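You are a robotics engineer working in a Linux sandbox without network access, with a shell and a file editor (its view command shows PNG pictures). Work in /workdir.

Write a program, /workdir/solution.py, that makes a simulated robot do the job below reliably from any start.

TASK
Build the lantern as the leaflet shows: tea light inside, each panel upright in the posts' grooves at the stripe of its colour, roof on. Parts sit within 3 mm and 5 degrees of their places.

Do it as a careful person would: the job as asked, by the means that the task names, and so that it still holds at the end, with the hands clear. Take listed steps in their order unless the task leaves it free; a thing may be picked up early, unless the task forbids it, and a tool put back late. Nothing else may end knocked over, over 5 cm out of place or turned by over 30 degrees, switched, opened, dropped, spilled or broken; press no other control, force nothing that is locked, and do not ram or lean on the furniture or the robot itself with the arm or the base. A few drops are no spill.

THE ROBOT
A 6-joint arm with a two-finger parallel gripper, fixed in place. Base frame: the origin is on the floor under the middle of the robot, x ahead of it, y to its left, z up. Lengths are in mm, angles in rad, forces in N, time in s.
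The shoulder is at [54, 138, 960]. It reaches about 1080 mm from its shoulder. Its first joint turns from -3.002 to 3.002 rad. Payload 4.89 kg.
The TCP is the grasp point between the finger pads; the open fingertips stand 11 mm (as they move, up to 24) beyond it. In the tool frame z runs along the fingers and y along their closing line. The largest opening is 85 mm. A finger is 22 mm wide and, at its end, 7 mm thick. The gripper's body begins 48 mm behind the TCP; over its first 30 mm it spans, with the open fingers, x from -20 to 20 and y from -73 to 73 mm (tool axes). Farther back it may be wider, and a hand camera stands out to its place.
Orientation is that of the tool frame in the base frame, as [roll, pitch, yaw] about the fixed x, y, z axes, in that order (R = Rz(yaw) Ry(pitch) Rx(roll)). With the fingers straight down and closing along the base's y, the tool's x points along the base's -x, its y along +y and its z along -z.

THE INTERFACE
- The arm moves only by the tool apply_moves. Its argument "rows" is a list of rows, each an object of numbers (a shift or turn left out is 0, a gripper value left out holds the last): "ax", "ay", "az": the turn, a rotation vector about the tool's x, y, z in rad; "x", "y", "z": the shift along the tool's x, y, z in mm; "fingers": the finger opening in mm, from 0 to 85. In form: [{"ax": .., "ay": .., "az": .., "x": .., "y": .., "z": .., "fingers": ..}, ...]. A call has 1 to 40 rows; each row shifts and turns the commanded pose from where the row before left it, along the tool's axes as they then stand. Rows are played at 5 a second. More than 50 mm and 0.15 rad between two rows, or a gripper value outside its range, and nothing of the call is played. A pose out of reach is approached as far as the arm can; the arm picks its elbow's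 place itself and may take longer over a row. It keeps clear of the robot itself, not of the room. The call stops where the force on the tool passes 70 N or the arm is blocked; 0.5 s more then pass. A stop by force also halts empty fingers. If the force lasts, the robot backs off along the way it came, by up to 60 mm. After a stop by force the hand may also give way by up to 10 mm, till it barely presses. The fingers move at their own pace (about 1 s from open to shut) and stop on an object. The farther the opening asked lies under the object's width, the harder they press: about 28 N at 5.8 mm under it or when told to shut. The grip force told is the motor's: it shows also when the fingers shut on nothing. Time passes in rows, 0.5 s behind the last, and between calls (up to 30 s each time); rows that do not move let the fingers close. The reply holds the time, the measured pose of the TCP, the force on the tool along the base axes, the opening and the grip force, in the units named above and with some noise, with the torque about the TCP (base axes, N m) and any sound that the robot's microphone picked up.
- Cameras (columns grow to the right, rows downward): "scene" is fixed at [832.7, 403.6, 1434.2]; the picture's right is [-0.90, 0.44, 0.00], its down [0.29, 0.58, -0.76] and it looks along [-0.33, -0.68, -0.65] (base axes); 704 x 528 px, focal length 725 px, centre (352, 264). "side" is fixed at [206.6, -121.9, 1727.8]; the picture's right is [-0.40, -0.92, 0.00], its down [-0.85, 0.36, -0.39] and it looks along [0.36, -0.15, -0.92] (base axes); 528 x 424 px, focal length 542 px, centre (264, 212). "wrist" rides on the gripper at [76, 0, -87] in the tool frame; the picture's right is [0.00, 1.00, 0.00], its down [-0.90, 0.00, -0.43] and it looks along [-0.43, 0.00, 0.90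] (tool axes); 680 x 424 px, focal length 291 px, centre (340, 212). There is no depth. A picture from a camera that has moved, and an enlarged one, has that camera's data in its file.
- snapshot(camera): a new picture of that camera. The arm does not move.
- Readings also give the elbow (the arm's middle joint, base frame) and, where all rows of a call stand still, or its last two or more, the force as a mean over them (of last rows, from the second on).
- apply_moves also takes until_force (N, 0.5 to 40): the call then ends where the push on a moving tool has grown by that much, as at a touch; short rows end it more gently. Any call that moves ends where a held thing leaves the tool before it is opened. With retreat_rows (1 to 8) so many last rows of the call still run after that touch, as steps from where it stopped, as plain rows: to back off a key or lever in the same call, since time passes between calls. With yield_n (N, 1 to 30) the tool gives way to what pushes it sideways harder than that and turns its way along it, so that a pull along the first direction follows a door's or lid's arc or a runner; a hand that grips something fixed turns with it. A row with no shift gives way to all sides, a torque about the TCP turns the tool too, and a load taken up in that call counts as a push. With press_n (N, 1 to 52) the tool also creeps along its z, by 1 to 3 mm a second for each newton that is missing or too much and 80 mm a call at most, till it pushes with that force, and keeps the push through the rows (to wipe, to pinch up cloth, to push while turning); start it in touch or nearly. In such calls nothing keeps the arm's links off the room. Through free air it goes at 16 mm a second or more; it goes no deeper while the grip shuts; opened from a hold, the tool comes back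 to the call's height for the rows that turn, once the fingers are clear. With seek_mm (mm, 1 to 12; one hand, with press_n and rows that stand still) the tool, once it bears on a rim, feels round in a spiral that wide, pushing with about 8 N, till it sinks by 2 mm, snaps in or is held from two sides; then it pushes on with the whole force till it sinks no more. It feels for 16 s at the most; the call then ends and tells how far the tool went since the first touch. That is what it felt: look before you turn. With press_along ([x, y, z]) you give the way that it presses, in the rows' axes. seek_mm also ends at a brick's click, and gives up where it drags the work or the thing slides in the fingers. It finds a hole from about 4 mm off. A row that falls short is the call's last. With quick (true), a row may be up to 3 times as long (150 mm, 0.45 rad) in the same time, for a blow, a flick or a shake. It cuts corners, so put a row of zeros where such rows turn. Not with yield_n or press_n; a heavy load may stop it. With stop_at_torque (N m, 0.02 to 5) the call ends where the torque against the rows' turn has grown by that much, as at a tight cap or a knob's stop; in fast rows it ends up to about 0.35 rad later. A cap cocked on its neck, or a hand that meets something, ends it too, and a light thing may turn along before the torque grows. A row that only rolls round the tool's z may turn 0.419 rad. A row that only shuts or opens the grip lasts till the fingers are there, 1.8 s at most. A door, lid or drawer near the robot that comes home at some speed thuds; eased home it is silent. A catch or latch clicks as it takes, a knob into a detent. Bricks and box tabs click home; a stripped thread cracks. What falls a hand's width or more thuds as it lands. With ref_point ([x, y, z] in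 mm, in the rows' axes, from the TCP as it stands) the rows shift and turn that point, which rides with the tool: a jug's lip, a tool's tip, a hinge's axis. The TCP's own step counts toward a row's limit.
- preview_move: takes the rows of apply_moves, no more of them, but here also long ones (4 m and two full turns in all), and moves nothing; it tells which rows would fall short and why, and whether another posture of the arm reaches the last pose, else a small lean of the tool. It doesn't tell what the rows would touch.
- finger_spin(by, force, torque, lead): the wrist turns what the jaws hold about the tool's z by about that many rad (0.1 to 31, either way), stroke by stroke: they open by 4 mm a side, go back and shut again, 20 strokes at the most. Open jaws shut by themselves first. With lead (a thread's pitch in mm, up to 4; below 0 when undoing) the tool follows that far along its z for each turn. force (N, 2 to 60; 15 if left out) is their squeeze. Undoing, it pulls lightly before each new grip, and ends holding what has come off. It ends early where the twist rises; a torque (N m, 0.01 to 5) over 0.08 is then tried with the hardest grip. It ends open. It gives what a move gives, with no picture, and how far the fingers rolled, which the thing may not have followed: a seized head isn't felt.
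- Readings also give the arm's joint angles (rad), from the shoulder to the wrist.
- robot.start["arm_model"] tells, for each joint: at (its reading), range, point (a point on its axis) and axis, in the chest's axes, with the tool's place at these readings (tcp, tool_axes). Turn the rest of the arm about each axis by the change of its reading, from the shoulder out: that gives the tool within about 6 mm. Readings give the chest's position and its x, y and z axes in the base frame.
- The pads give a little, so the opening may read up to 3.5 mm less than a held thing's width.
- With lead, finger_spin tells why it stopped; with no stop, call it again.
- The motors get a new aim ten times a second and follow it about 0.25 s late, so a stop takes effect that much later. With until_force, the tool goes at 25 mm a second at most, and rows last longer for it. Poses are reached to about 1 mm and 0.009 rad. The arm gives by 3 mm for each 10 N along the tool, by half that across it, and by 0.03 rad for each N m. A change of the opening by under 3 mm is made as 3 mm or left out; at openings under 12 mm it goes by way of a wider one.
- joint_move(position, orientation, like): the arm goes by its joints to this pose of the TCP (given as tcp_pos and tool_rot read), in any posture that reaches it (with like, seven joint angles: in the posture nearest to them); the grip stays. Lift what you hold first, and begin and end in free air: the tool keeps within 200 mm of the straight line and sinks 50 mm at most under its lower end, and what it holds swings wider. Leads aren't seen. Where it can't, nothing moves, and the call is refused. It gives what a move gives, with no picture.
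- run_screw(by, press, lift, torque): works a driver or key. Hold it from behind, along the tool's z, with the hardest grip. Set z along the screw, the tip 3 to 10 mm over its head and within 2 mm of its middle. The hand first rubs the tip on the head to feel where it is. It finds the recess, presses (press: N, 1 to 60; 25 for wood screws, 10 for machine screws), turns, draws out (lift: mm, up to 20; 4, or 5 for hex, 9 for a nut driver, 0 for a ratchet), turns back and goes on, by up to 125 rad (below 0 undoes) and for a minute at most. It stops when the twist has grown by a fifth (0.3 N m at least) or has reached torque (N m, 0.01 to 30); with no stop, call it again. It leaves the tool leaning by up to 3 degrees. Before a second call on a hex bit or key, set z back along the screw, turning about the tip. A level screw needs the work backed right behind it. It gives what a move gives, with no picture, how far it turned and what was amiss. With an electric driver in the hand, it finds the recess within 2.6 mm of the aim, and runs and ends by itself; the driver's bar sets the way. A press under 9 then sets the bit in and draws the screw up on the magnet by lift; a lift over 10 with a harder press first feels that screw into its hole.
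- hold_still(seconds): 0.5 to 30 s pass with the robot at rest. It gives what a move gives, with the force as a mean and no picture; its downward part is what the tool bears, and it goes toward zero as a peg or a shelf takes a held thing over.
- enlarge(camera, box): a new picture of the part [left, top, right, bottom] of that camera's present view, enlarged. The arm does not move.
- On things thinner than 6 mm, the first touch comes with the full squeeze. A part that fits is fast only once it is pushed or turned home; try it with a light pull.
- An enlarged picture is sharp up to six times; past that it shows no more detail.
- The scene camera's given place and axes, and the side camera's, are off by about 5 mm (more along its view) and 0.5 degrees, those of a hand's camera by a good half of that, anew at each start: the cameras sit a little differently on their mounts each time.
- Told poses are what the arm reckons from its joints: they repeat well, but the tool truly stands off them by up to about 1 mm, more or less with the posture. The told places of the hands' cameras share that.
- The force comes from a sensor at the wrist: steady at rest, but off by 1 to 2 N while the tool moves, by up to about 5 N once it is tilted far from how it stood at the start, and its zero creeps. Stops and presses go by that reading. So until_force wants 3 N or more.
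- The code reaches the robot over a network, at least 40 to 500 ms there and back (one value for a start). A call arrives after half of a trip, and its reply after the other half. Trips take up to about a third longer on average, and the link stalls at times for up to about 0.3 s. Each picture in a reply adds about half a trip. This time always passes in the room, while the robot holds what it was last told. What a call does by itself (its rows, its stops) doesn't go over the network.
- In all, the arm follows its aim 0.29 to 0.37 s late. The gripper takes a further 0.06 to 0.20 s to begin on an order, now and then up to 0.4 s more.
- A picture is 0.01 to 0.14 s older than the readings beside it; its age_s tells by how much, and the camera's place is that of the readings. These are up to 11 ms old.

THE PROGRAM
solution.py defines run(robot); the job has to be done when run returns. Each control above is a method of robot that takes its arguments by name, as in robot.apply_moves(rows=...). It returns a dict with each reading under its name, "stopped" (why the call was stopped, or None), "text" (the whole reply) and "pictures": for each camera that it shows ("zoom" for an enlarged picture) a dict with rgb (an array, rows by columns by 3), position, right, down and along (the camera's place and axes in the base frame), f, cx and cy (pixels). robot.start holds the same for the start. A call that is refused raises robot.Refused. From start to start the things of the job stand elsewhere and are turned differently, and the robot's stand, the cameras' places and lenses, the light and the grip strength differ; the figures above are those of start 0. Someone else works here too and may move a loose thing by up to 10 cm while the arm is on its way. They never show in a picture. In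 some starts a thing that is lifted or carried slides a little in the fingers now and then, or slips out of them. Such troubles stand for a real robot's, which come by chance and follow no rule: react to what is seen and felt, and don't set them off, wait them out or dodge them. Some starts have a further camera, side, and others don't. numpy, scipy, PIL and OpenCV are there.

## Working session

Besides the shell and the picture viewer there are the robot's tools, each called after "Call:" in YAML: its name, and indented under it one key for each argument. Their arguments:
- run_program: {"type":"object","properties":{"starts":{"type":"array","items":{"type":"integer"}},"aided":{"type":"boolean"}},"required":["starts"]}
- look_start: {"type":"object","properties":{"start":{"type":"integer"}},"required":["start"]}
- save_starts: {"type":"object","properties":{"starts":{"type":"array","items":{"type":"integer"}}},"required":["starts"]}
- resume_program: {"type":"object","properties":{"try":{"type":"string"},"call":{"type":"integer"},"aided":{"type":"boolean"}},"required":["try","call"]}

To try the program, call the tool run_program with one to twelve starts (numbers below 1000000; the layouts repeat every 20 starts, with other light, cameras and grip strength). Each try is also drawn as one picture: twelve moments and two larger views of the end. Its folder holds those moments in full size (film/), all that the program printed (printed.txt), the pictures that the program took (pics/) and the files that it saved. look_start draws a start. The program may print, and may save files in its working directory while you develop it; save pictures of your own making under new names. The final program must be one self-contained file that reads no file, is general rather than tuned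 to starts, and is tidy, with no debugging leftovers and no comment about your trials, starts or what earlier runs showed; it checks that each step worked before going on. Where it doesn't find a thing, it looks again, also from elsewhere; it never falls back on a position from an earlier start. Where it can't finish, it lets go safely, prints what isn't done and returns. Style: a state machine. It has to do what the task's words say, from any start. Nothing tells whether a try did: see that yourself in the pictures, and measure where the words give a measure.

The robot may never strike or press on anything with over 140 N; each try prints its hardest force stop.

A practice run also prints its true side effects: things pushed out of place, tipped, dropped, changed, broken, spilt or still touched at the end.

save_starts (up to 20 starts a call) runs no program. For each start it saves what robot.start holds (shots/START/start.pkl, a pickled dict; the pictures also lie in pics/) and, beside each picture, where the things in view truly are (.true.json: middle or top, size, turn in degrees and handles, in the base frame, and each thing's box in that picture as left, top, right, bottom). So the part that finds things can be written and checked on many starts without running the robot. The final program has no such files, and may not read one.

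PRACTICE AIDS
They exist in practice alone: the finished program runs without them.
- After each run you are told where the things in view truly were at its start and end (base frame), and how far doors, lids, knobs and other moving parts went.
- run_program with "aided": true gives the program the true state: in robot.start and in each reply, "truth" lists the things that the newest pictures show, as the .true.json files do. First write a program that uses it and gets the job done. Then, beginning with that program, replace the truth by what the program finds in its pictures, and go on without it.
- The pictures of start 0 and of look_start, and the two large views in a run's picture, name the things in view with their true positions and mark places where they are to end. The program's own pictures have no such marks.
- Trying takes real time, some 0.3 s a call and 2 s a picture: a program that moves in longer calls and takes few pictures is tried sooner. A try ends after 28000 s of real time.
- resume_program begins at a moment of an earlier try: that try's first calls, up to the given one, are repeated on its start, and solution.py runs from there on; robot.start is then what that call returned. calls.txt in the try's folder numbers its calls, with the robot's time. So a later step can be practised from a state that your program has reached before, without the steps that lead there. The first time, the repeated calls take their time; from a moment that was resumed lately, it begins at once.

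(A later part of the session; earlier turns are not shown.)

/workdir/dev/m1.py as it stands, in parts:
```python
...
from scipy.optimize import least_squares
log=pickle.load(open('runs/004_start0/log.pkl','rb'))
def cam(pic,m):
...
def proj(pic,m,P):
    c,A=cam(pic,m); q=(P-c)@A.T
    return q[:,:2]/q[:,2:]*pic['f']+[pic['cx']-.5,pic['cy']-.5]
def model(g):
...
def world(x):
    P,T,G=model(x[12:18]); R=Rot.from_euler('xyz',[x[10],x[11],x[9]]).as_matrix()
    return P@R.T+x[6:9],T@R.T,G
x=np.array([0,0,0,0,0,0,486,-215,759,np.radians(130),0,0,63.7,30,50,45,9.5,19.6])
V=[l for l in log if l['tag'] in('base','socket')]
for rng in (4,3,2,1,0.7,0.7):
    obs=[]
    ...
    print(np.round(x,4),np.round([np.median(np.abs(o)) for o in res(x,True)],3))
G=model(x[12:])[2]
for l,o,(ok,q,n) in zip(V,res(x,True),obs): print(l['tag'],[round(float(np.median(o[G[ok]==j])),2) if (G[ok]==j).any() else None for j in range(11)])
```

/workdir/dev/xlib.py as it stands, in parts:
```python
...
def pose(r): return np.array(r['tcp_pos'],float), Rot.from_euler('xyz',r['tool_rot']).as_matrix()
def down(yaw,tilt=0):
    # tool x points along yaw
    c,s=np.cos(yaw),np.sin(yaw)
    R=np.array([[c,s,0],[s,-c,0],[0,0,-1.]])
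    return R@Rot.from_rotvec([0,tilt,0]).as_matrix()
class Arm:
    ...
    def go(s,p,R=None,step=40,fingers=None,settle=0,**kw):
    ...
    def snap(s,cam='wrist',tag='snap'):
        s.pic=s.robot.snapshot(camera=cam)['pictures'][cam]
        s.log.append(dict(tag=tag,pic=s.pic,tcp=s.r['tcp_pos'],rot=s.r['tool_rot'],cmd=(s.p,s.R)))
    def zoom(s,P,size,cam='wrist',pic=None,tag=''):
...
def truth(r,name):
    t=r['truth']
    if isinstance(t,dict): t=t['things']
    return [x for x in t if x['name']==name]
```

View /workdir/pics/a.png

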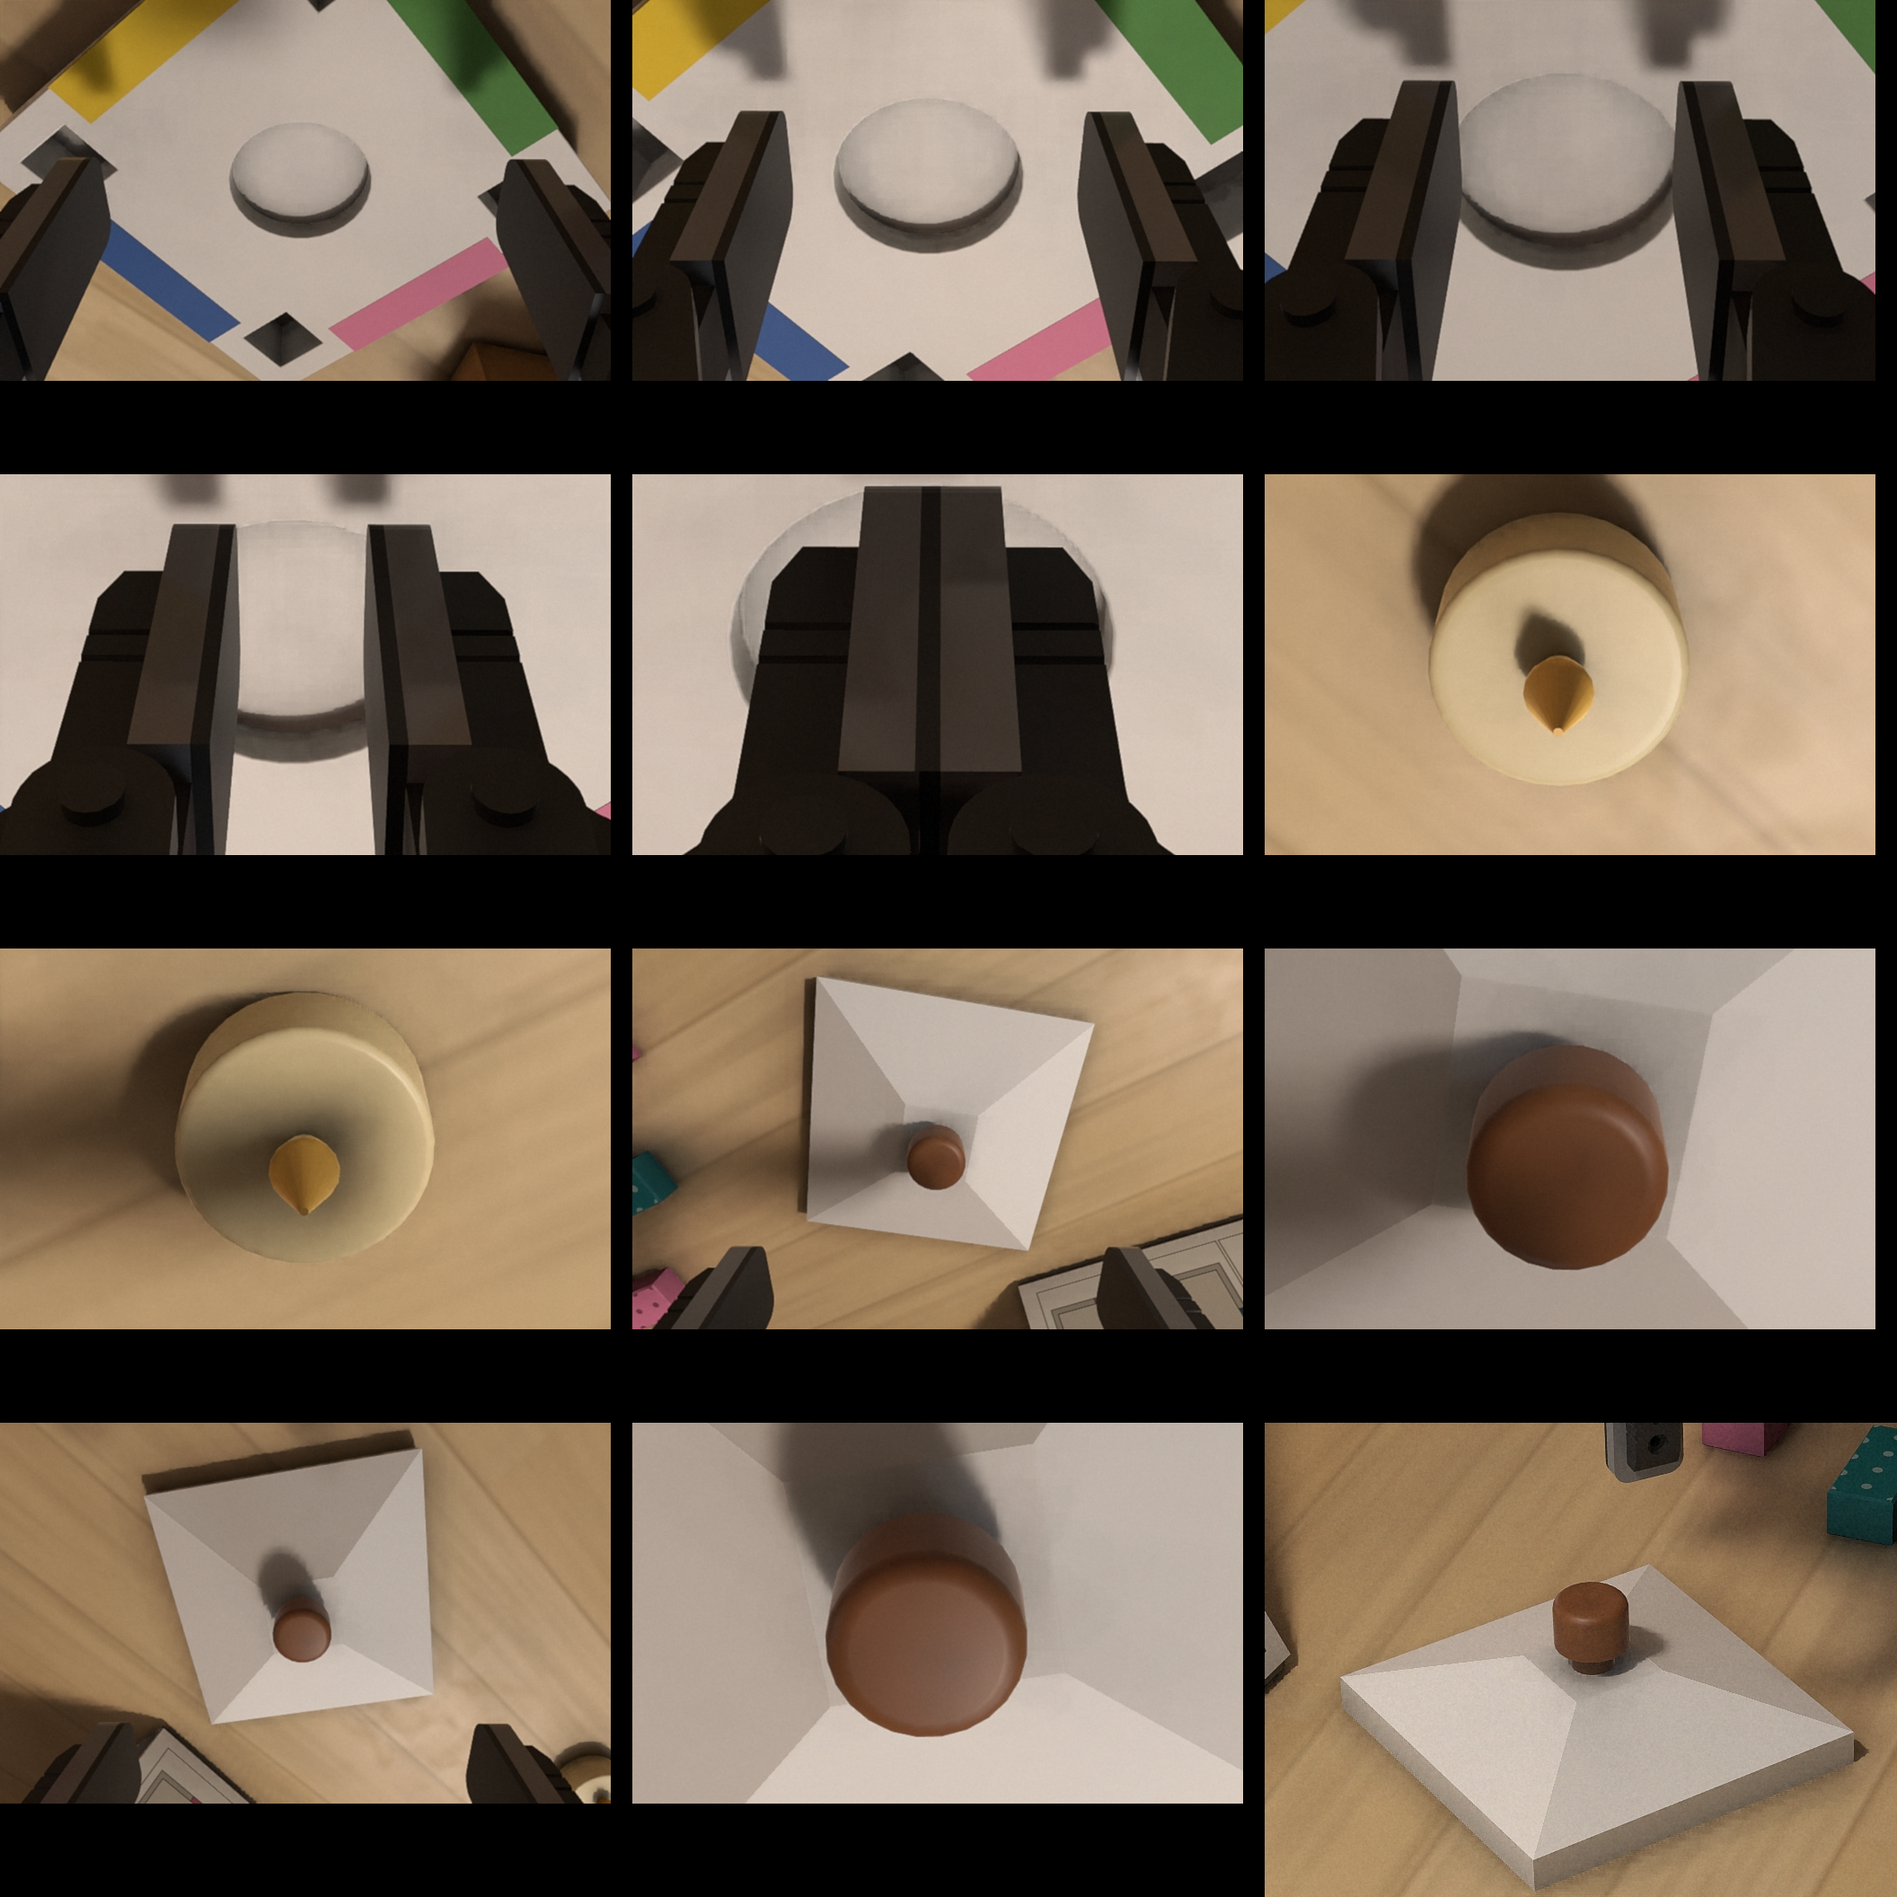

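```bash
cd /workdir; python3 - <<'EOF'
s=open('dev/m1.py').read()
s=s.replace("004_start0","005_start0").replace("x=np.array([0,0,0,0,0,0,486,-215,759,","x=np.array([.5,2,0,0.002,0,0,486,-217,764,").replace("for rng in (4,3,2,1,0.7,0.7)","for rng in (3,2,1.5,1.2)")
s=s[:s.index("G=model(x[12:])[2]")]
s+='''
for i,l in enumerate(V):
    ok,q,n=obs[i]
    def r1(y):
        z=x.copy();z[6:12]=y;P,T,G=world(z);return (((proj(l['pic'],x[:6],P)-q)*n).sum(1))[ok]
    y=least_squares(r1,x[6:12],loss='cauchy',f_scale=.3,x_scale=[1,1,1,.01,.01,.01])
    print(l['q'][-1],np.round(y.x[:3]-x[6:9],2),np.round(y.x[3:]-x[9:12],4),round(np.median(abs(y.fun)),2))
'''
open('dev/m2.py','w').write(s)
EOF
python3 dev/m2.py
cat > dev/x3.py <<'EOF'
def run(robot):
    a=Arm(robot); s=robot.start
    a.go([500,-250,950],down(np.pi),settle=3)
    def show(tag,r):
        p,R=pose(r); print(tag,np.round(R0.T@(p-p0),2),np.round(1000*Rot.from_matrix(R0.T@R).as_rotvec(),1),r['joint angles'],r['t'])
    p0,R0=pose(a.r)
    for i in range(3): show('hold',robot.hold_still(seconds=1))
    for i in range(2): show('zero',robot.apply_moves(rows=[{'x':0}]))
    for i in range(6): show('x+.25',robot.apply_moves(rows=[{'x':.25}]))
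    for i in range(6): show('x-.25',robot.apply_moves(rows=[{'x':-.25}]))
    for i in range(5): show('y+.25',robot.apply_moves(rows=[{'y':.25}]))
    for i in range(5): show('y-.25',robot.apply_moves(rows=[{'y':-.25}]))
    for i in range(5): show('az+2',robot.apply_moves(rows=[{'az':.002}]))
    for i in range(5): show('az-2',robot.apply_moves(rows=[{'az':-.002}]))
    for i in range(3): show('hold',robot.hold_still(seconds=1))
    for i in range(4): show('z+5',robot.apply_moves(rows=[{'z':5}]))
    for i in range(4): show('z-5',robot.apply_moves(rows=[{'z':-5}]))
    for i in range(2): show('hold',robot.hold_still(seconds=1))
EOF
cat dev/xlib.py dev/x3.py > solution.py
```

```text
[   0.8447    0.0413    6.8922    0.0041   -0.0024    0.0047  485.9704 -216.9225  757.6125    2.2624   -0.0003    0.0017   63.7194   29.8379   49.9188   44.8166    9.2265   19.5945] [0.065 0.109 0.113 0.067 0.091 0.11  0.084 0.073 0.097 0.149 0.072 0.08  0.1   0.187 0.102 0.119 0.064 0.045 0.091]
[   0.8745    0.3247    6.2883    0.0041   -0.0025    0.0048  485.9682 -216.9257  758.2596    2.2624   -0.0004    0.0017   63.7252   29.8402   49.9243   44.8165    9.2262   19.6024] [0.063 0.119 0.13  0.076 0.078 0.121 0.079 0.074 0.116 0.164 0.068 0.075 0.12  0.204 0.12  0.115 0.06  0.043 0.072]
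[   0.881     0.692     5.5253    0.0041   -0.0025    0.0048  485.9669 -216.9274  759.0935    2.2623   -0.0003    0.0017   63.7242   29.8445   49.9265   44.8181    9.2267   19.6029] [0.071 0.113 0.122 0.081 0.084 0.115 0.086 0.081 0.113 0.172 0.075 0.081 0.116 0.184 0.104 0.085 0.067 0.06  0.081]
[   0.9057    0.9413    4.9809    0.0041   -0.0026    0.0049  485.9678 -216.9291  759.6887    2.2621   -0.0003    0.0017   63.7247   29.843    49.9328   44.8193    9.2273   19.5979] [0.077 0.111 0.115 0.085 0.086 0.111 0.089 0.082 0.11  0.175 0.08  0.084 0.113 0.207 0.125 0.105 0.026 0.064 0.105]
-0.744 [ 0.02 -0.03  0.12] [ 0.      0.0026 -0.0022] 0.13
-1.627 [ 0.15 -0.09  0.13] [-0.0001  0.0015  0.    ] 0.12
-2.494 [ 0.04 -0.16 -0.06] [-0.0001 -0.0007  0.0028] 0.13
-1.627 [ 0.06  0.11 -0.01] [0.     0.0015 0.0004] 0.14
-0.752 [-0.04 -0.14  0.11] [-0.0002  0.0021 -0.0016] 0.13
0.117 [-0.14  0.05  0.19] [-0.      0.0021 -0.001 ] 0.19
1.0 [-0.    0.15  0.05] [-0.0002 -0.003  -0.0004] 0.15
1.862 [-0.04 -0.06  0.02] [ 0.0001 -0.0018  0.0018] 0.18
2.744 [0.03 0.13 0.36] [ 0.0003 -0.0003  0.0044] 0.17
1.866 [-0.   -0.2   0.19] [ 0.0003 -0.0018  0.0014] 0.16
0.991 [-0.04  0.    0.31] [ 0.0001 -0.0032 -0.0004] 0.13
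0.126 [0.01 0.01 0.05] [ 0.0002  0.0033 -0.0034] 0.18
-0.754 [0.06 0.11 0.31] [-0.0003  0.0018 -0.0009] 0.13
-0.672 [0.26 0.21 0.24] [ 0.0002  0.0005 -0.0033] 0.12
-0.852 [-0.21 -0.01  0.04] [ 0.0001  0.0006 -0.0011] 0.13
-0.651 [0.09 0.18 0.09] [-0.0001  0.0005 -0.0016] 0.11
-0.838 [-0.06 -0.08  0.11] [ 0.0003  0.0006 -0.0016] 0.12
-0.754 [-0.05  0.03  0.49] [-0.0001  0.0037 -0.0022] 0.15
-0.747 [-0.13  0.05  0.11] [-0.0002  0.0015 -0.0016] 0.14
```

Call:
run_program:
  starts: [0]

```text
start 0: the program ran to its end; ended at 63 s after 51 calls; force stops 0; side effects: none; picture: runs/006_start0/film.png
truly, at the start (base frame, mm): lantern base middle [486.0, -215.0, 747.0], turned 130.0 degrees; grooved post middle [638.0, -16.0, 806.0], turned -106.0 degrees; grooved post middle [734.0, -44.0, 806.0], turned -106.0 degrees; grooved post middle [686.0, -30.0, 806.0], turned 74.0 degrees; grooved post middle [782.0, -57.0, 806.0], turned -16.0 degrees; heart panel middle [664.0, -117.0, 798.0], turned -106.0 degrees; tree panel middle [741.0, -139.0, 798.0], turned -106.0 degrees; star panel middle [626.0, -106.0, 798.0], turned -106.0 degrees; house panel middle [703.0, -128.0, 798.0], turned -106.0 degrees; battery tea light middle [574.0, -347.0, 753.0], turned 91.0 degrees; lantern roof middle [456.0, -518.0, 761.0], turned 99.0 degrees; pincushion top middle [742.0, 85.0, 754.0], turned 45.0 degrees; china thimble middle [799.0, 141.0, 747.0], turned -135.0 degrees; parts holder middle [693.0, -96.0, 748.0], turned -106.0 degrees; upper tier middle [852.0, 17.0, 747.0], turned -135.0 degrees
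truly, at the end (base frame, mm): lantern base middle [486.0, -215.0, 747.0], turned 130.0 degrees; grooved post middle [638.0, -16.0, 806.0], turned -106.0 degrees; grooved post middle [734.0, -44.0, 806.0], turned -106.0 degrees; grooved post middle [686.0, -30.0, 806.0], turned 74.0 degrees; grooved post middle [782.0, -57.0, 806.0], turned -16.0 degrees; heart panel middle [664.0, -117.0, 798.0], turned -106.0 degrees; tree panel middle [741.0, -139.0, 798.0], turned -106.0 degrees; star panel middle [626.0, -106.0, 798.0], turned -106.0 degrees; house panel middle [703.0, -128.0, 798.0], turned -106.0 degrees; battery tea light middle [574.0, -347.0, 753.0], turned 91.0 degrees; lantern roof middle [456.0, -518.0, 761.0], turned 99.0 degrees; parts holder middle [693.0, -96.0, 748.0], turned -106.0 degrees; lantern leaflet middle [756.0, -540.0, 868.0], turned -141.0 degrees; teal short strip middle [310.0, -602.0, 744.0], turned -136.0 degrees
2.082, 1.573, -0.785] 30.5
y-.25 [-0.3  0.8  0.1] [0. 0. 0.] [-0.784, 0.105, 0.0, 1.976, 2.082, 1.573, -0.785] 31.6
y-.25 [0.2 0.  0.2] [-2.  0. -0.] [-0.785, 0.105, 0.0, 1.976, 2.082, 1.573, -0.789] 32.7
y-.25 [0.2 0.  0.2] [-2.  0. -0.] [-0.785, 0.105, 0.0, 1.976, 2.082, 1.573, -0.789] 33.8
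y-.25 [0.2 0.  0.2] [0. 0. 0.] [-0.785, 0.105, 0.0, 1.976, 2.082, 1.573, -0.789] 34.8
az+2 [0.2 0.  0.2] [-2.  0. -0.] [-0.785, 0.105, 0.0, 1.976, 2.082, 1.573, -0.789] 35.9
az+2 [-0.8 -0.4  0. ] [-2.   0.   8.2] [-0.784, 0.106, 0.0, 1.972, 2.082, 1.573, -0.778] 36.9
az+2 [-0.8 -0.4  0. ] [0.  0.  8.2] [-0.785, 0.106, 0.0, 1.972, 2.082, 1.573, -0.778] 38.0
az+2 [-0.8 -0.4  0. ] [0.  0.  8.2] [-0.785, 0.106, 0.0, 1.972, 2.082, 1.573, -0.778] 39.1
az+2 [-0.8 -0.4  0. ] [0.  0.  8.2] [-0.785, 0.106, 0.0, 1.972, 2.082, 1.573, -0.778] 40.2
az-2 [-0.8 -0.4  0. ] [0.  0.  8.2] [-0.785, 0.106, 0.0, 1.972, 2.082, 1.573, -0.778] 41.3
az-2 [-0.8 -0.4  0. ] [0.  0.  8.2] [-0.785, 0.106, 0.0, 1.972, 2.082, 1.573, -0.778] 42.4
az-2 [-0.8 -0.4  0. ] [0.  0.  8.2] [-0.785, 0.106, 0.0, 1.972, 2.082, 1.573, -0.778] 43.4
az-2 [-0.8 -0.4  0. ] [-2.   0.   8.2] [-0.785, 0.106, 0.0, 1.972, 2.082, 1.573, -0.778] 44.5
az-2 [-0.8 -0.4  0. ] [0.  0.  8.2] [-0.785, 0.106, 0.0, 1.972, 2.082, 1.573, -0.778] 45.6
hold [-0.8 -0.4  0. ] [0.  0.  8.2] [-0.785, 0.106, 0.0, 1.972, 2.082, 1.573, -0.778] 47.3
hold [-0.8 -0.4  0. ] [0.  0.  8.2] [-0.785, 0.106, 0.0, 1.972, 2.082, 1.573, -0.778] 49.1
hold [-0.8 -0.4  0. ] [0.  0.  8.2] [-0.785, 0.106, 0.0, 1.972, 2.082, 1.573, -0.778] 50.9
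z+5 [-0.19 -0.08  5.1 ] [0.  0.  8.2] [-0.785, 0.112, 0.0, 1.983, 2.096, 1.573, -0.78] 52.0
z+5 [-0.38 -0.07  9.4 ] [-2.   2.   8.2] [-0.785, 0.117, 0.0, 1.988, 2.107, 1.573, -0.778] 53.1
z+5 [-0.37 -0.15 14.8 ] [-2.   0.   8.2] [-0.785, 0.124, 0.0, 1.995, 2.122, 1.573, -0.778] 54.1
z+5 [-0.26 -0.03 19.8 ] [-2.   2.   8.2] [-0.785, 0.131, 0.0, 2.002, 2.136, 1.573, -0.778] 55.2
z-5 [-0.47 -0.35 14.6 ] [0.  0.  8.2] [-0.785, 0.124, 0.0, 1.995, 2.122, 1.573, -0.778] 56.3
z-5 [-0.38 -0.27  9.3 ] [0.  0.  8.2] [-0.785, 0.117, 0.0, 1.988, 2.107, 1.573, -0.778] 57.4
z-5 [-0.19 -0.08  5.1 ] [0.  0.  8.2] [-0.785, 0.112, 0.0, 1.983, 2.096, 1.573, -0.778] 58.5
z-5 [-0.5 -0.1  0. ] [-2.   0.   8.2] [-0.785, 0.105, 0.0, 1.974, 2.082, 1.573, -0.778] 59.5
hold [-0.6 -0.2  0. ] [0.  0.  8.2] [-0.785, 0.105, 0.0, 1.974, 2.082, 1.573, -0.778] 61.3
hold [-0.6 -0.2  0. ] [0.  0.  8.2] [-0.785, 0.105, 0.0, 1.974, 2.082, 1.573, -0.778] 63.0
```

```bash
cd /workdir; d=$(ls -d runs/* | tail -1); head -30 $d/printed.txt
```

```text
go [ 500 -250  950] err [-0.8  0.1  0.1] [-0.0036 -0.002   0.0036] t 3.6 F [0.2, -0.2, 0.1] w 85.2 0.1 None -0.789 [3.84, -2.269]
hold [-0.   0.1 -0. ] [0. 0. 0.] [-0.785, 0.105, 0.0, 1.976, 2.082, 1.573, -0.789] 5.5
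hold [-0.   0.1 -0. ] [-2.  0. -0.] [-0.785, 0.105, 0.0, 1.976, 2.082, 1.573, -0.789] 7.3
hold [-0.   0.1 -0. ] [0. 0. 0.] [-0.785, 0.105, 0.0, 1.976, 2.082, 1.573, -0.789] 9.1
zero [-0.   0.1 -0. ] [0. 0. 0.] [-0.785, 0.105, 0.0, 1.976, 2.082, 1.573, -0.789] 10.2
zero [-0.   0.1 -0. ] [0. 0. 0.] [-0.785, 0.105, 0.0, 1.976, 2.082, 1.573, -0.789] 11.2
x+.25 [-0.   0.1 -0. ] [0. 0. 0.] [-0.785, 0.105, 0.0, 1.976, 2.082, 1.573, -0.789] 12.3
x+.25 [-0.   0.1 -0. ] [0. 0. 0.] [-0.785, 0.105, 0.0, 1.976, 2.082, 1.573, -0.789] 13.5
x+.25 [-0.   0.1 -0. ] [0. 0. 0.] [-0.785, 0.105, 0.0, 1.976, 2.082, 1.573, -0.789] 14.5
x+.25 [-0.   0.1 -0. ] [0. 0. 0.] [-0.785, 0.105, 0.0, 1.976, 2.082, 1.573, -0.789] 15.6
x+.25 [-0.   0.1 -0. ] [0. 0. 0.] [-0.785, 0.105, 0.0, 1.976, 2.082, 1.573, -0.789] 16.6
x+.25 [-0.   0.1 -0. ] [0. 0. 0.] [-0.785, 0.105, 0.0, 1.976, 2.082, 1.573, -0.789] 17.7
x-.25 [-0.   0.1 -0. ] [0. 0. 0.] [-0.785, 0.105, 0.0, 1.976, 2.082, 1.573, -0.789] 18.8
x-.25 [-0.   0.1 -0. ] [0. 0. 0.] [-0.785, 0.105, 0.0, 1.976, 2.082, 1.573, -0.789] 19.9
x-.25 [-0.   0.1 -0. ] [0. 0. 0.] [-0.785, 0.105, 0.0, 1.976, 2.082, 1.573, -0.789] 20.9
x-.25 [-0.   0.1 -0. ] [0. 0. 0.] [-0.785, 0.105, 0.0, 1.976, 2.082, 1.573, -0.789] 22.0
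x-.25 [-0.   0.1 -0. ] [0. 0. 0.] [-0.785, 0.105, 0.0, 1.976, 2.082, 1.573, -0.789] 23.0
x-.25 [-0.   0.1 -0. ] [-2.  0. -0.] [-0.785, 0.105, 0.0, 1.976, 2.082, 1.573, -0.789] 24.1
y+.25 [-0.   0.1 -0. ] [0. 0. 0.] [-0.785, 0.105, 0.0, 1.976, 2.082, 1.573, -0.789] 25.2
y+.25 [-0.   0.1 -0. ] [0. 0. 0.] [-0.785, 0.105, 0.0, 1.976, 2.082, 1.573, -0.789] 26.2
y+.25 [-0.   0.1 -0. ] [0. 0. 0.] [-0.785, 0.105, 0.0, 1.976, 2.082, 1.573, -0.789] 27.3
y+.25 [-0.4  0.8  0.2] [0. 0. 0.] [-0.784, 0.105, 0.0, 1.976, 2.082, 1.573, -0.785] 28.3
y+.25 [-0.3  0.8  0.1] [0. 0. 0.] [-0.784, 0.105, 0.0, 1.976, 2.082, 1.573, -0.785] 29.4
y-.25 [-0.4  0.8  0.1] [0. 0. 0.] [-0.784, 0.105, 0.0, 1.976, 2.082, 1.573, -0.785] 30.5
y-.25 [-0.3  0.8  0.1] [0. 0. 0.] [-0.784, 0.105, 0.0, 1.976, 2.082, 1.573, -0.785] 31.6
y-.25 [0.2 0.  0.2] [-2.  0. -0.] [-0.785, 0.105, 0.0, 1.976, 2.082, 1.573, -0.789] 32.7
y-.25 [0.2 0.  0.2] [-2.  0. -0.] [-0.785, 0.105, 0.0, 1.976, 2.082, 1.573, -0.789] 33.8
y-.25 [0.2 0.  0.2] [0. 0. 0.] [-0.785, 0.105, 0.0, 1.976, 2.082, 1.573, -0.789] 34.8
az+2 [0.2 0.  0.2] [-2.  0. -0.] [-0.785, 0.105, 0.0, 1.976, 2.082, 1.573, -0.789] 35.9
az+2 [-0.8 -0.4  0. ] [-2.   0.   8.2] [-0.784, 0.106, 0.0, 1.972, 2.082, 1.573, -0.778] 36.9
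```

```bash
cd /workdir; cat > dev/x4.py <<'EOF'
def run(robot):
    a=Arm(robot); s=robot.start
    a.go([500,-250,950],down(np.pi*.8),settle=3)
    log=[]; rng=np.random.default_rng(0)
    def do(tag,rows,**kw):
        r=robot.apply_moves(rows=rows,**kw); log.append((tag,rows,r['tcp_pos'],r['tool_rot'],r['joint angles'],r['t']))
    do('0',[{'x':0}])
    for i in range(40): do('x',[{'x':.25}])
    for i in range(40): do('xb',[{'x':-.25}])
    for i in range(25): do('y',[{'y':.25}])
    for i in range(25): do('yb',[{'y':-.25}])
    for i in range(20): do('az',[{'az':.002}])
    for i in range(20): do('azb',[{'az':-.002}])
    for i in range(30): do('wig',[{'z':-4},{'x':.2,'z':4}])
    for i in range(30): do('wig2',[{'z':-4,'x':3,'y':3,'az':.03},{'az':-.03},{'x':-3.2,'y':-3,'z':4}])
    pickle.dump((log,s['arm_model']),open('log.pkl','wb'))
EOF
cat dev/xlib.py dev/x4.py > solution.py
```

```text
(no output)
```

Call:
run_program:
  starts: [0]
  aided: true

```text
start 0: the program ran to its end; ended at 270 s after 232 calls; force stops 0; side effects: none; picture: runs/007_start0/film.png
truly, at the start (base frame, mm): lantern base middle [486.0, -215.0, 747.0], turned 130.0 degrees; grooved post middle [638.0, -16.0, 806.0], turned -106.0 degrees; grooved post middle [734.0, -44.0, 806.0], turned -106.0 degrees; grooved post middle [686.0, -30.0, 806.0], turned 74.0 degrees; grooved post middle [782.0, -57.0, 806.0], turned -16.0 degrees; heart panel middle [664.0, -117.0, 798.0], turned -106.0 degrees; tree panel middle [741.0, -139.0, 798.0], turned -106.0 degrees; star panel middle [626.0, -106.0, 798.0], turned -106.0 degrees; house panel middle [703.0, -128.0, 798.0], turned -106.0 degrees; battery tea light middle [574.0, -347.0, 753.0], turned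 91.0 degrees; lantern roof middle [456.0, -518.0, 761.0], turned 99.0 degrees; pincushion top middle [742.0, 85.0, 754.0], turned 45.0 degrees; china thimble middle [799.0, 141.0, 747.0], turned -135.0 degrees; parts holder middle [693.0, -96.0, 748.0], turned -106.0 degrees; upper tier middle [852.0, 17.0, 747.0], turned -135.0 degrees
truly, at the end (base frame, mm): lantern base middle [486.0, -215.0, 747.0], turned 130.0 degrees; grooved post middle [638.0, -16.0, 806.0], turned -106.0 degrees; grooved post middle [734.0, -44.0, 806.0], turned -106.0 degrees; grooved post middle [686.0, -30.0, 806.0], turned 74.0 degrees; grooved post middle [782.0, -57.0, 806.0], turned -16.0 degrees; heart panel middle [664.0, -117.0, 798.0], turned -106.0 degrees; tree panel middle [741.0, -139.0, 798.0], turned -106.0 degrees; star panel middle [626.0, -106.0, 798.0], turned -106.0 degrees; house panel middle [703.0, -128.0, 798.0], turned -106.0 degrees; battery tea light middle [574.0, -347.0, 753.0], turned 91.0 degrees; lantern roof middle [456.0, -518.0, 761.0], turned 99.0 degrees; parts holder middle [693.0, -96.0, 748.0], turned -106.0 degrees; lantern leaflet middle [756.0, -540.0, 868.0], turned -141.0 degrees
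go [ 500 -250  950] err [-0.3 -0.2  0.1] [-0.0041  0.0005 -0.0013] t 3.6 F [0.3, 0.1, 0.0] w 85.2 0.1 None -0.155 [3.142, -2.793]
```

```bash
cd /workdir; d=$(ls -d runs/* | tail -1); python3 -c "import matplotlib; print(matplotlib.__version__)"; cat > dev/m3.py <<EOF
import pickle,numpy as np,cv2
from scipy.spatial.transform import Rotation as Rot
log,am=pickle.load(open('$d/log.pkl','rb'))
p0=np.array(log[0][2]);R0=Rot.from_euler('xyz',log[0][3]).as_matrix()
c=np.zeros(3);C=np.eye(3);D=[]
for tag,rows,p,r,q,t in log:
    for w in rows:
        c=c+C@[w.get(k,0) for k in 'xyz'];C=C@Rot.from_rotvec([w.get(k,0) for k in('ax','ay','az')]).as_matrix()
    R=R0.T@Rot.from_euler('xyz',r).as_matrix()
    D.append([*(R0.T@(p-p0)),*(1000*Rot.from_matrix(R).as_rotvec()),*c,*(1000*Rot.from_matrix(C).as_rotvec()),*(1000*(np.array(q)-log[0][4]))])
D=np.array(D)
im=np.full((12*110,1500,3),255,np.uint8)
def pl(k,ys,name):
    lo=min(y.min() for y in ys);hi=max(y.max() for y in ys)+1e-6
    for y,col in zip(ys,[(255,0,0),(0,0,255)]):
        pts=np.c_[np.arange(len(y))*6.4+10,k*110+105-(y-lo)/(hi-lo)*95].astype(np.int32);cv2.polylines(im,[pts],False,col,1)
    cv2.putText(im,'%s %.1f..%.1f'%(name,lo,hi),(5,k*110+20),0,.5,(0,0,0))
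for k in range(6): pl(k,[D[:,k]-D[:,6+k]],'err'+'x y z ax ay az'.split()[k])
for k,j in enumerate([0,1,3,4,5,6]): pl(6+k,[D[:,12+j]],'q%d'%j); print(j,sorted(set(np.round(D[:,12+j]).astype(int).tolist())))
cv2.imwrite('pics/a.png',im)
EOF
python3 dev/m3.py
```

```text
0 [-3, -1, 0, 2, 4, 6, 7, 9, 11]
1 [-19, -17, -15, -13, -12, -10, -8, -7, -5, -3, -1, 0, 2]
3 [-2, 0, 2, 4, 5, 7, 9, 11, 12, 14, 16, 18, 19, 21, 23]
4 [-7, -1, 0, 2, 4, 6]
5 [-1, 0, 2]
6 [-4, -2, 0, 1, 3, 5, 7, 8, 10, 17, 19, 26, 28, 35]Traceback (most recent call last):
  File "<string>", line 1, in <module>
    import matplotlib; print(matplotlib.__version__)
    ^^^^^^^^^^^^^^^^^
ModuleNotFoundError: No module named 'matplotlib'
```

View /workdir/pics/a.png

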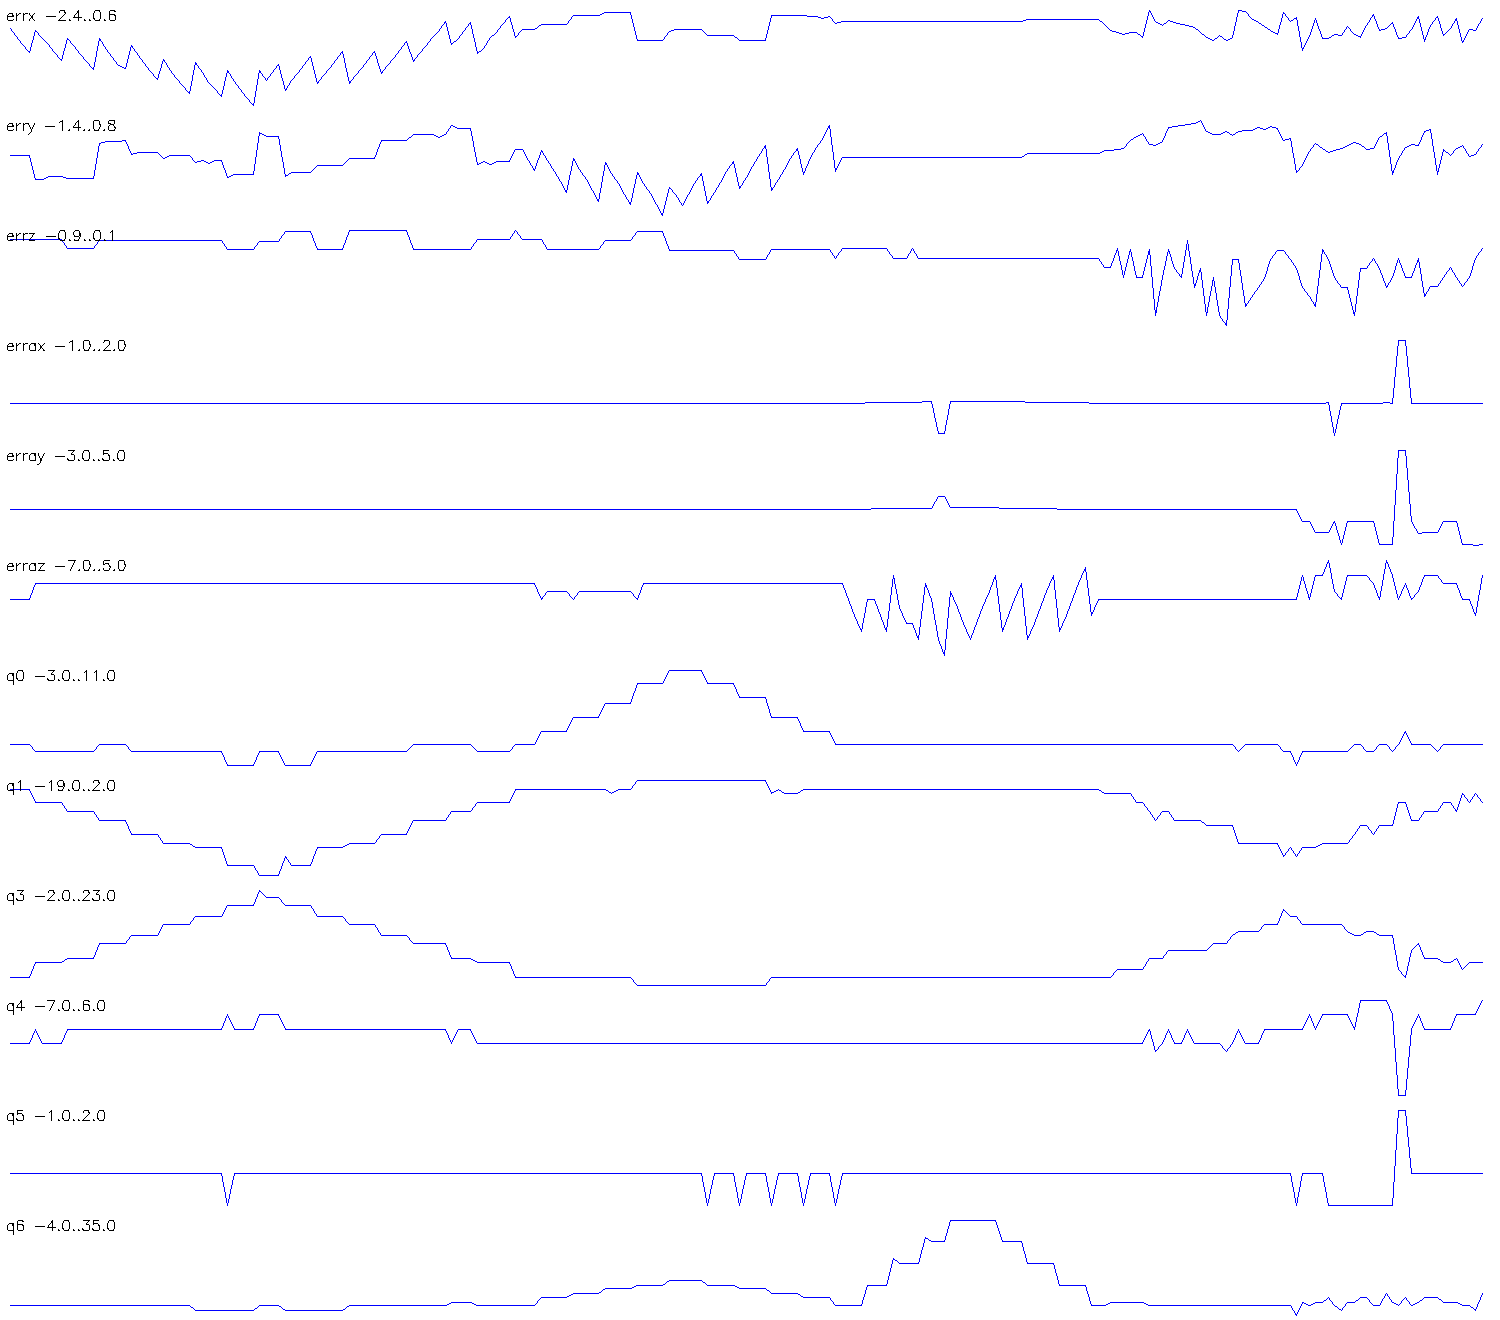

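```bash
cd /workdir; cat > dev/x5.py <<'EOF'
def run(robot):
    a=Arm(robot); s=robot.start
    b=truth(s,'lantern base')[0]; B=np.array(b['centre'])
    ro=truth(s,'lantern roof')[0]; Q=np.array(ro['centre'])
    po=truth(s,'grooved post')[0]; P=np.array(po['centre'])
    pa=truth(s,'star panel')[0]; A=np.array(pa['centre'])
    a.go([a.p[0],a.p[1],1030])
    R=down(np.radians(po['yaw']))
    a.go([P[0],P[1],950],R,fingers=36); a.go([P[0],P[1],866],settle=1)
    a.go([P[0],P[1],866],fingers=0,settle=5)
    a.go([P[0],P[1],1000],step=20); a.go([B[0],B[1],1000]); a.go([B[0],B[1],885],settle=2)
    a.snap(); a.zoom([B[0],B[1],762],30,tag='postfoot'); a.zoom([B[0],B[1],875],50,tag='posthead')
    a.zoom([B[0],B[1],765],50,cam='scene'); a.zoom([B[0],B[1],960],350,cam='scene')
    a.go([B[0],B[1],1000]); a.go([B[0]+60,B[1]-30,880],down(np.pi*1.2)); 
    a.go([B[0]+60,B[1]-30,950]); a.go([B[0]+60,B[1]-30,950],down(np.pi,0.0)@Rot.from_rotvec([0,1.1,0]).as_matrix(),settle=2)
    p,R2=pose(a.r); a.zoom(p+R2@[0,0,115],50,cam='scene')
    a.go([B[0],B[1],1000],R); a.go([P[0],P[1],1000]); a.go([P[0],P[1],890],settle=1); a.go([P[0],P[1],866],until_force=6)
    a.go(pose(a.r)[0],fingers=36,settle=4); a.go([P[0],P[1],950])
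    R=down(np.radians(pa['yaw']))
    a.go([A[0],A[1],930],R,fingers=24); a.zoom([A[0],A[1],852],130); a.go([A[0],A[1],850],settle=1)
    a.go([A[0],A[1],850],fingers=0,settle=5)
    a.go([A[0],A[1],1000],step=20); a.go([B[0],B[1],1000]); a.go([B[0],B[1],885],settle=2)
    p,R2=pose(a.r)
    a.snap(); a.zoom(p+R2@[40,0,107],30,tag='panelfoot'); a.zoom(p+R2@[25,0,0],60,tag='panelhead'); a.zoom(p+R2@[-25,0,0],40,tag='panelfar')
    a.zoom([B[0],B[1],800],150,cam='scene')
    a.go([B[0],B[1],1000]);a.go([A[0],A[1],1000]); a.go([A[0],A[1],875],settle=1); a.go([A[0],A[1],850],until_force=6)
    a.go(pose(a.r)[0],fingers=24,settle=4); a.go([A[0],A[1],950])
    R=down(np.radians(ro['yaw']-90*round((ro['yaw']+180)/90)))
    a.go([Q[0],Q[1],950],R,fingers=45); a.go([Q[0],Q[1],793],settle=1); a.go([Q[0],Q[1],793],fingers=0,settle=5)
    a.go([Q[0],Q[1],900]); a.snap(); a.go([B[0],B[1],950]); a.go([B[0],B[1],950],down(np.pi,0.0)@Rot.from_rotvec([0,1.5,0]).as_matrix(),settle=2)
    p,R2=pose(a.r); a.zoom(p+R2@[0,0,50],200,cam='scene')
    pickle.dump(a.log,open('log.pkl','wb'))
EOF
cat dev/xlib.py dev/x5.py > solution.py
```

```text
(no output)
```

Call:
run_program:
  starts: [3]
  aided: true

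```text
start 3: the program ran to its end; ended at 69 s after 49 calls; force stops 0; side effects: luminary roof is still touched; picture: runs/008_start3/film.png
truly, at the start (base frame, mm): lantern base middle [593.0, -266.0, 747.0], turned -94.0 degrees; grooved post middle [833.0, -142.0, 806.0], turned -131.0 degrees; grooved post middle [908.0, -208.0, 806.0], turned -131.0 degrees; grooved post middle [870.0, -175.0, 806.0], turned 49.0 degrees; grooved post middle [945.0, -241.0, 806.0], turned -41.0 degrees; heart panel middle [813.0, -245.0, 798.0], turned -131.0 degrees; tree panel middle [873.0, -298.0, 798.0], turned -131.0 degrees; star panel middle [783.0, -218.0, 798.0], turned -131.0 degrees; house panel middle [843.0, -271.0, 798.0], turned -131.0 degrees; battery tea light middle [430.0, -379.0, 753.0], turned -76.0 degrees; lantern roof middle [570.0, -501.0, 761.0], turned -146.0 degrees; pincushion top middle [849.0, 49.0, 754.0], turned 45.0 degrees; china thimble middle [905.0, 106.0, 747.0], turned -135.0 degrees; upper tier middle [958.0, -18.0, 747.0], turned -135.0 degrees
truly, at the end (base frame, mm): lantern base middle [593.0, -266.0, 747.0], turned -94.0 degrees; grooved post middle [832.0, -141.0, 806.0], turned -131.0 degrees; grooved post middle [907.0, -208.0, 806.0], turned -131.0 degrees; grooved post middle [870.0, -174.0, 806.0], turned 49.0 degrees; grooved post middle [945.0, -241.0, 806.0], turned -41.0 degrees; heart panel middle [812.0, -244.0, 798.0], turned -131.0 degrees; tree panel middle [872.0, -297.0, 798.0], turned -131.0 degrees; star panel middle [784.0, -217.0, 798.0], turned -132.0 degrees; house panel middle [842.0, -270.0, 798.0], turned -131.0 degrees; battery tea light middle [430.0, -379.0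, 753.0], turned -76.0 degrees; lantern roof middle [562.0, -265.0, 947.0], turned -179.0 degrees; parts holder middle [848.0, -237.0, 748.0], turned -131.0 degrees; lantern leaflet middle [816.0, -599.0, 868.0], turned -136.0 degrees; pincushion top middle [849.0, 49.0, 754.0], turned 45.0 degrees
5 -0.0016] t 34.8 F [0.5, 0.6, 0.3] w 24.4 0.0 None -1.326 [4.363, -1.745]
go [ 783. -218.  850.] err [-0.1 -0.4  0.2] [ 0.0001  0.0047 -0.0016] t 36.4 F [-0.3, 0.4, 0.3] w 24.4 0.0 None -1.325 [4.363, -1.745]
go [ 783. -218.  850.] err [ 0.3 -0.4  0.3] [-0.0089 -0.001   0.0014] t 38.4 F [0.2, -2.0, 2.8] w 3.1 21.2 None -1.326 [4.363, -1.745]
go [ 783. -218. 1000.] err [-0.2 -0.6 -0.5] [ 0.0048 -0.0021  0.0034] t 40.8 F [0.0, 0.7, -0.2] w 2.7 21.0 None -1.333 [4.363, -1.571]
go [ 593. -266. 1000.] err [-0.3  0.7  0.2] [ 0.0052  0.0029 -0.0036] t 42.8 F [0.4, 0.4, 0.2] w 2.7 21.2 None -1.541 [4.538, -1.396]
go [ 593. -266.  885.] err [ 0.5 -0.5  0.1] [-0.0048  0.0021  0.0054] t 44.5 F [0.1, 0.5, 0.5] w 2.7 20.8 None -1.548 [4.538, -1.396]
go [ 593. -266. 1000.] err [-0.4  0.1  0.3] [ 0.0018 -0.001  -0.0036] t 46.8 F [0.1, 0.5, -0.4] w 2.7 20.8 None -1.541 [4.538, -1.396]
go [ 783. -218. 1000.] err [ 0.1  0.1 -0.3] [ 0.0018 -0.001  -0.0036] t 48.7 F [-0.1, 0.5, 0.6] w 2.7 21.0 None -1.323 [4.363, -1.745]
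go [ 783. -218.  875.] err [ 0.1 -0.8  0.4] [ 0.0019 -0.0009  0.0054] t 50.5 F [0.2, 0.8, 0.3] w 2.7 20.6 None -1.332 [4.363, -1.571]
go [ 783. -218.  850.] err [ 0.  -0.8 18.4] [ 0.0027 -0.0015  0.0054] t 51.9 F [-0.2, 0.5, 1.6] w 2.7 20.9 stopped in row 1: the force on the tool changed by as much as was asked; the commanded pose now lies on the row's line, as far along as the tool got -1.333 [4.363, -1.745]
go [ 783.  -218.8  868.4] err [-0.3  0.2  0. ] [-0.008  -0.0031 -0.0046] t 53.7 F [0.2, 0.6, 0.5] w 23.9 0.0 None -1.321 [4.363, -1.745]
go [ 783. -218.  950.] err [0.1 0.2 0. ] [-0.0012  0.0032  0.0034] t 55.1 F [0.2, 0.3, -0.2] w 23.9 0.0 None -1.328 [4.363, -1.745]
go [ 570. -501.  950.] err [-0.6  0.3 -1. ] [ 0.0069 -0.0038  0.0002] t 57.7 F [0.4, 0.7, 0.5] w 44.7 0.1 None -1.562 [4.538, -1.396]
go [ 570. -501.  793.] err [-0.4 -0.7  0. ] [-0.0041  0.0033  0.0002] t 59.5 F [0.0, 0.7, 0.7] w 44.7 0.0 None -1.559 [4.538, -1.396]
go [ 570. -501.  793.] err [-0.3 -0.6  0.1] [-0.0022  0.0022  0.0002] t 61.5 F [0.1, 0.8, 0.7] w 23.9 25.7 None -1.559 [4.538, -1.396]
go [ 570. -501.  900.] err [0.2 0.2 0.1] [0.0013 0.0009 0.0002] t 62.8 F [-0.1, 0.9, -1.2] w 23.9 26.0 None -1.559 [4.538, -1.396]
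go [ 593. -266.  950.] err [0.1 0.5 0.1] [0.0013 0.0009 0.0002] t 65.2 F [0.4, -0.1, -1.1] w 23.9 25.5 None -1.283 [4.189, -1.745]
go [ 593. -266.  950.] err [0.6 0.5 0.2] [ 0.0013 -0.004  -0.006 ] t 69.0 F [-2.1, -2.9, -0.1] w 23.9 25.8 None -0.042 [2.967, -2.967]
```

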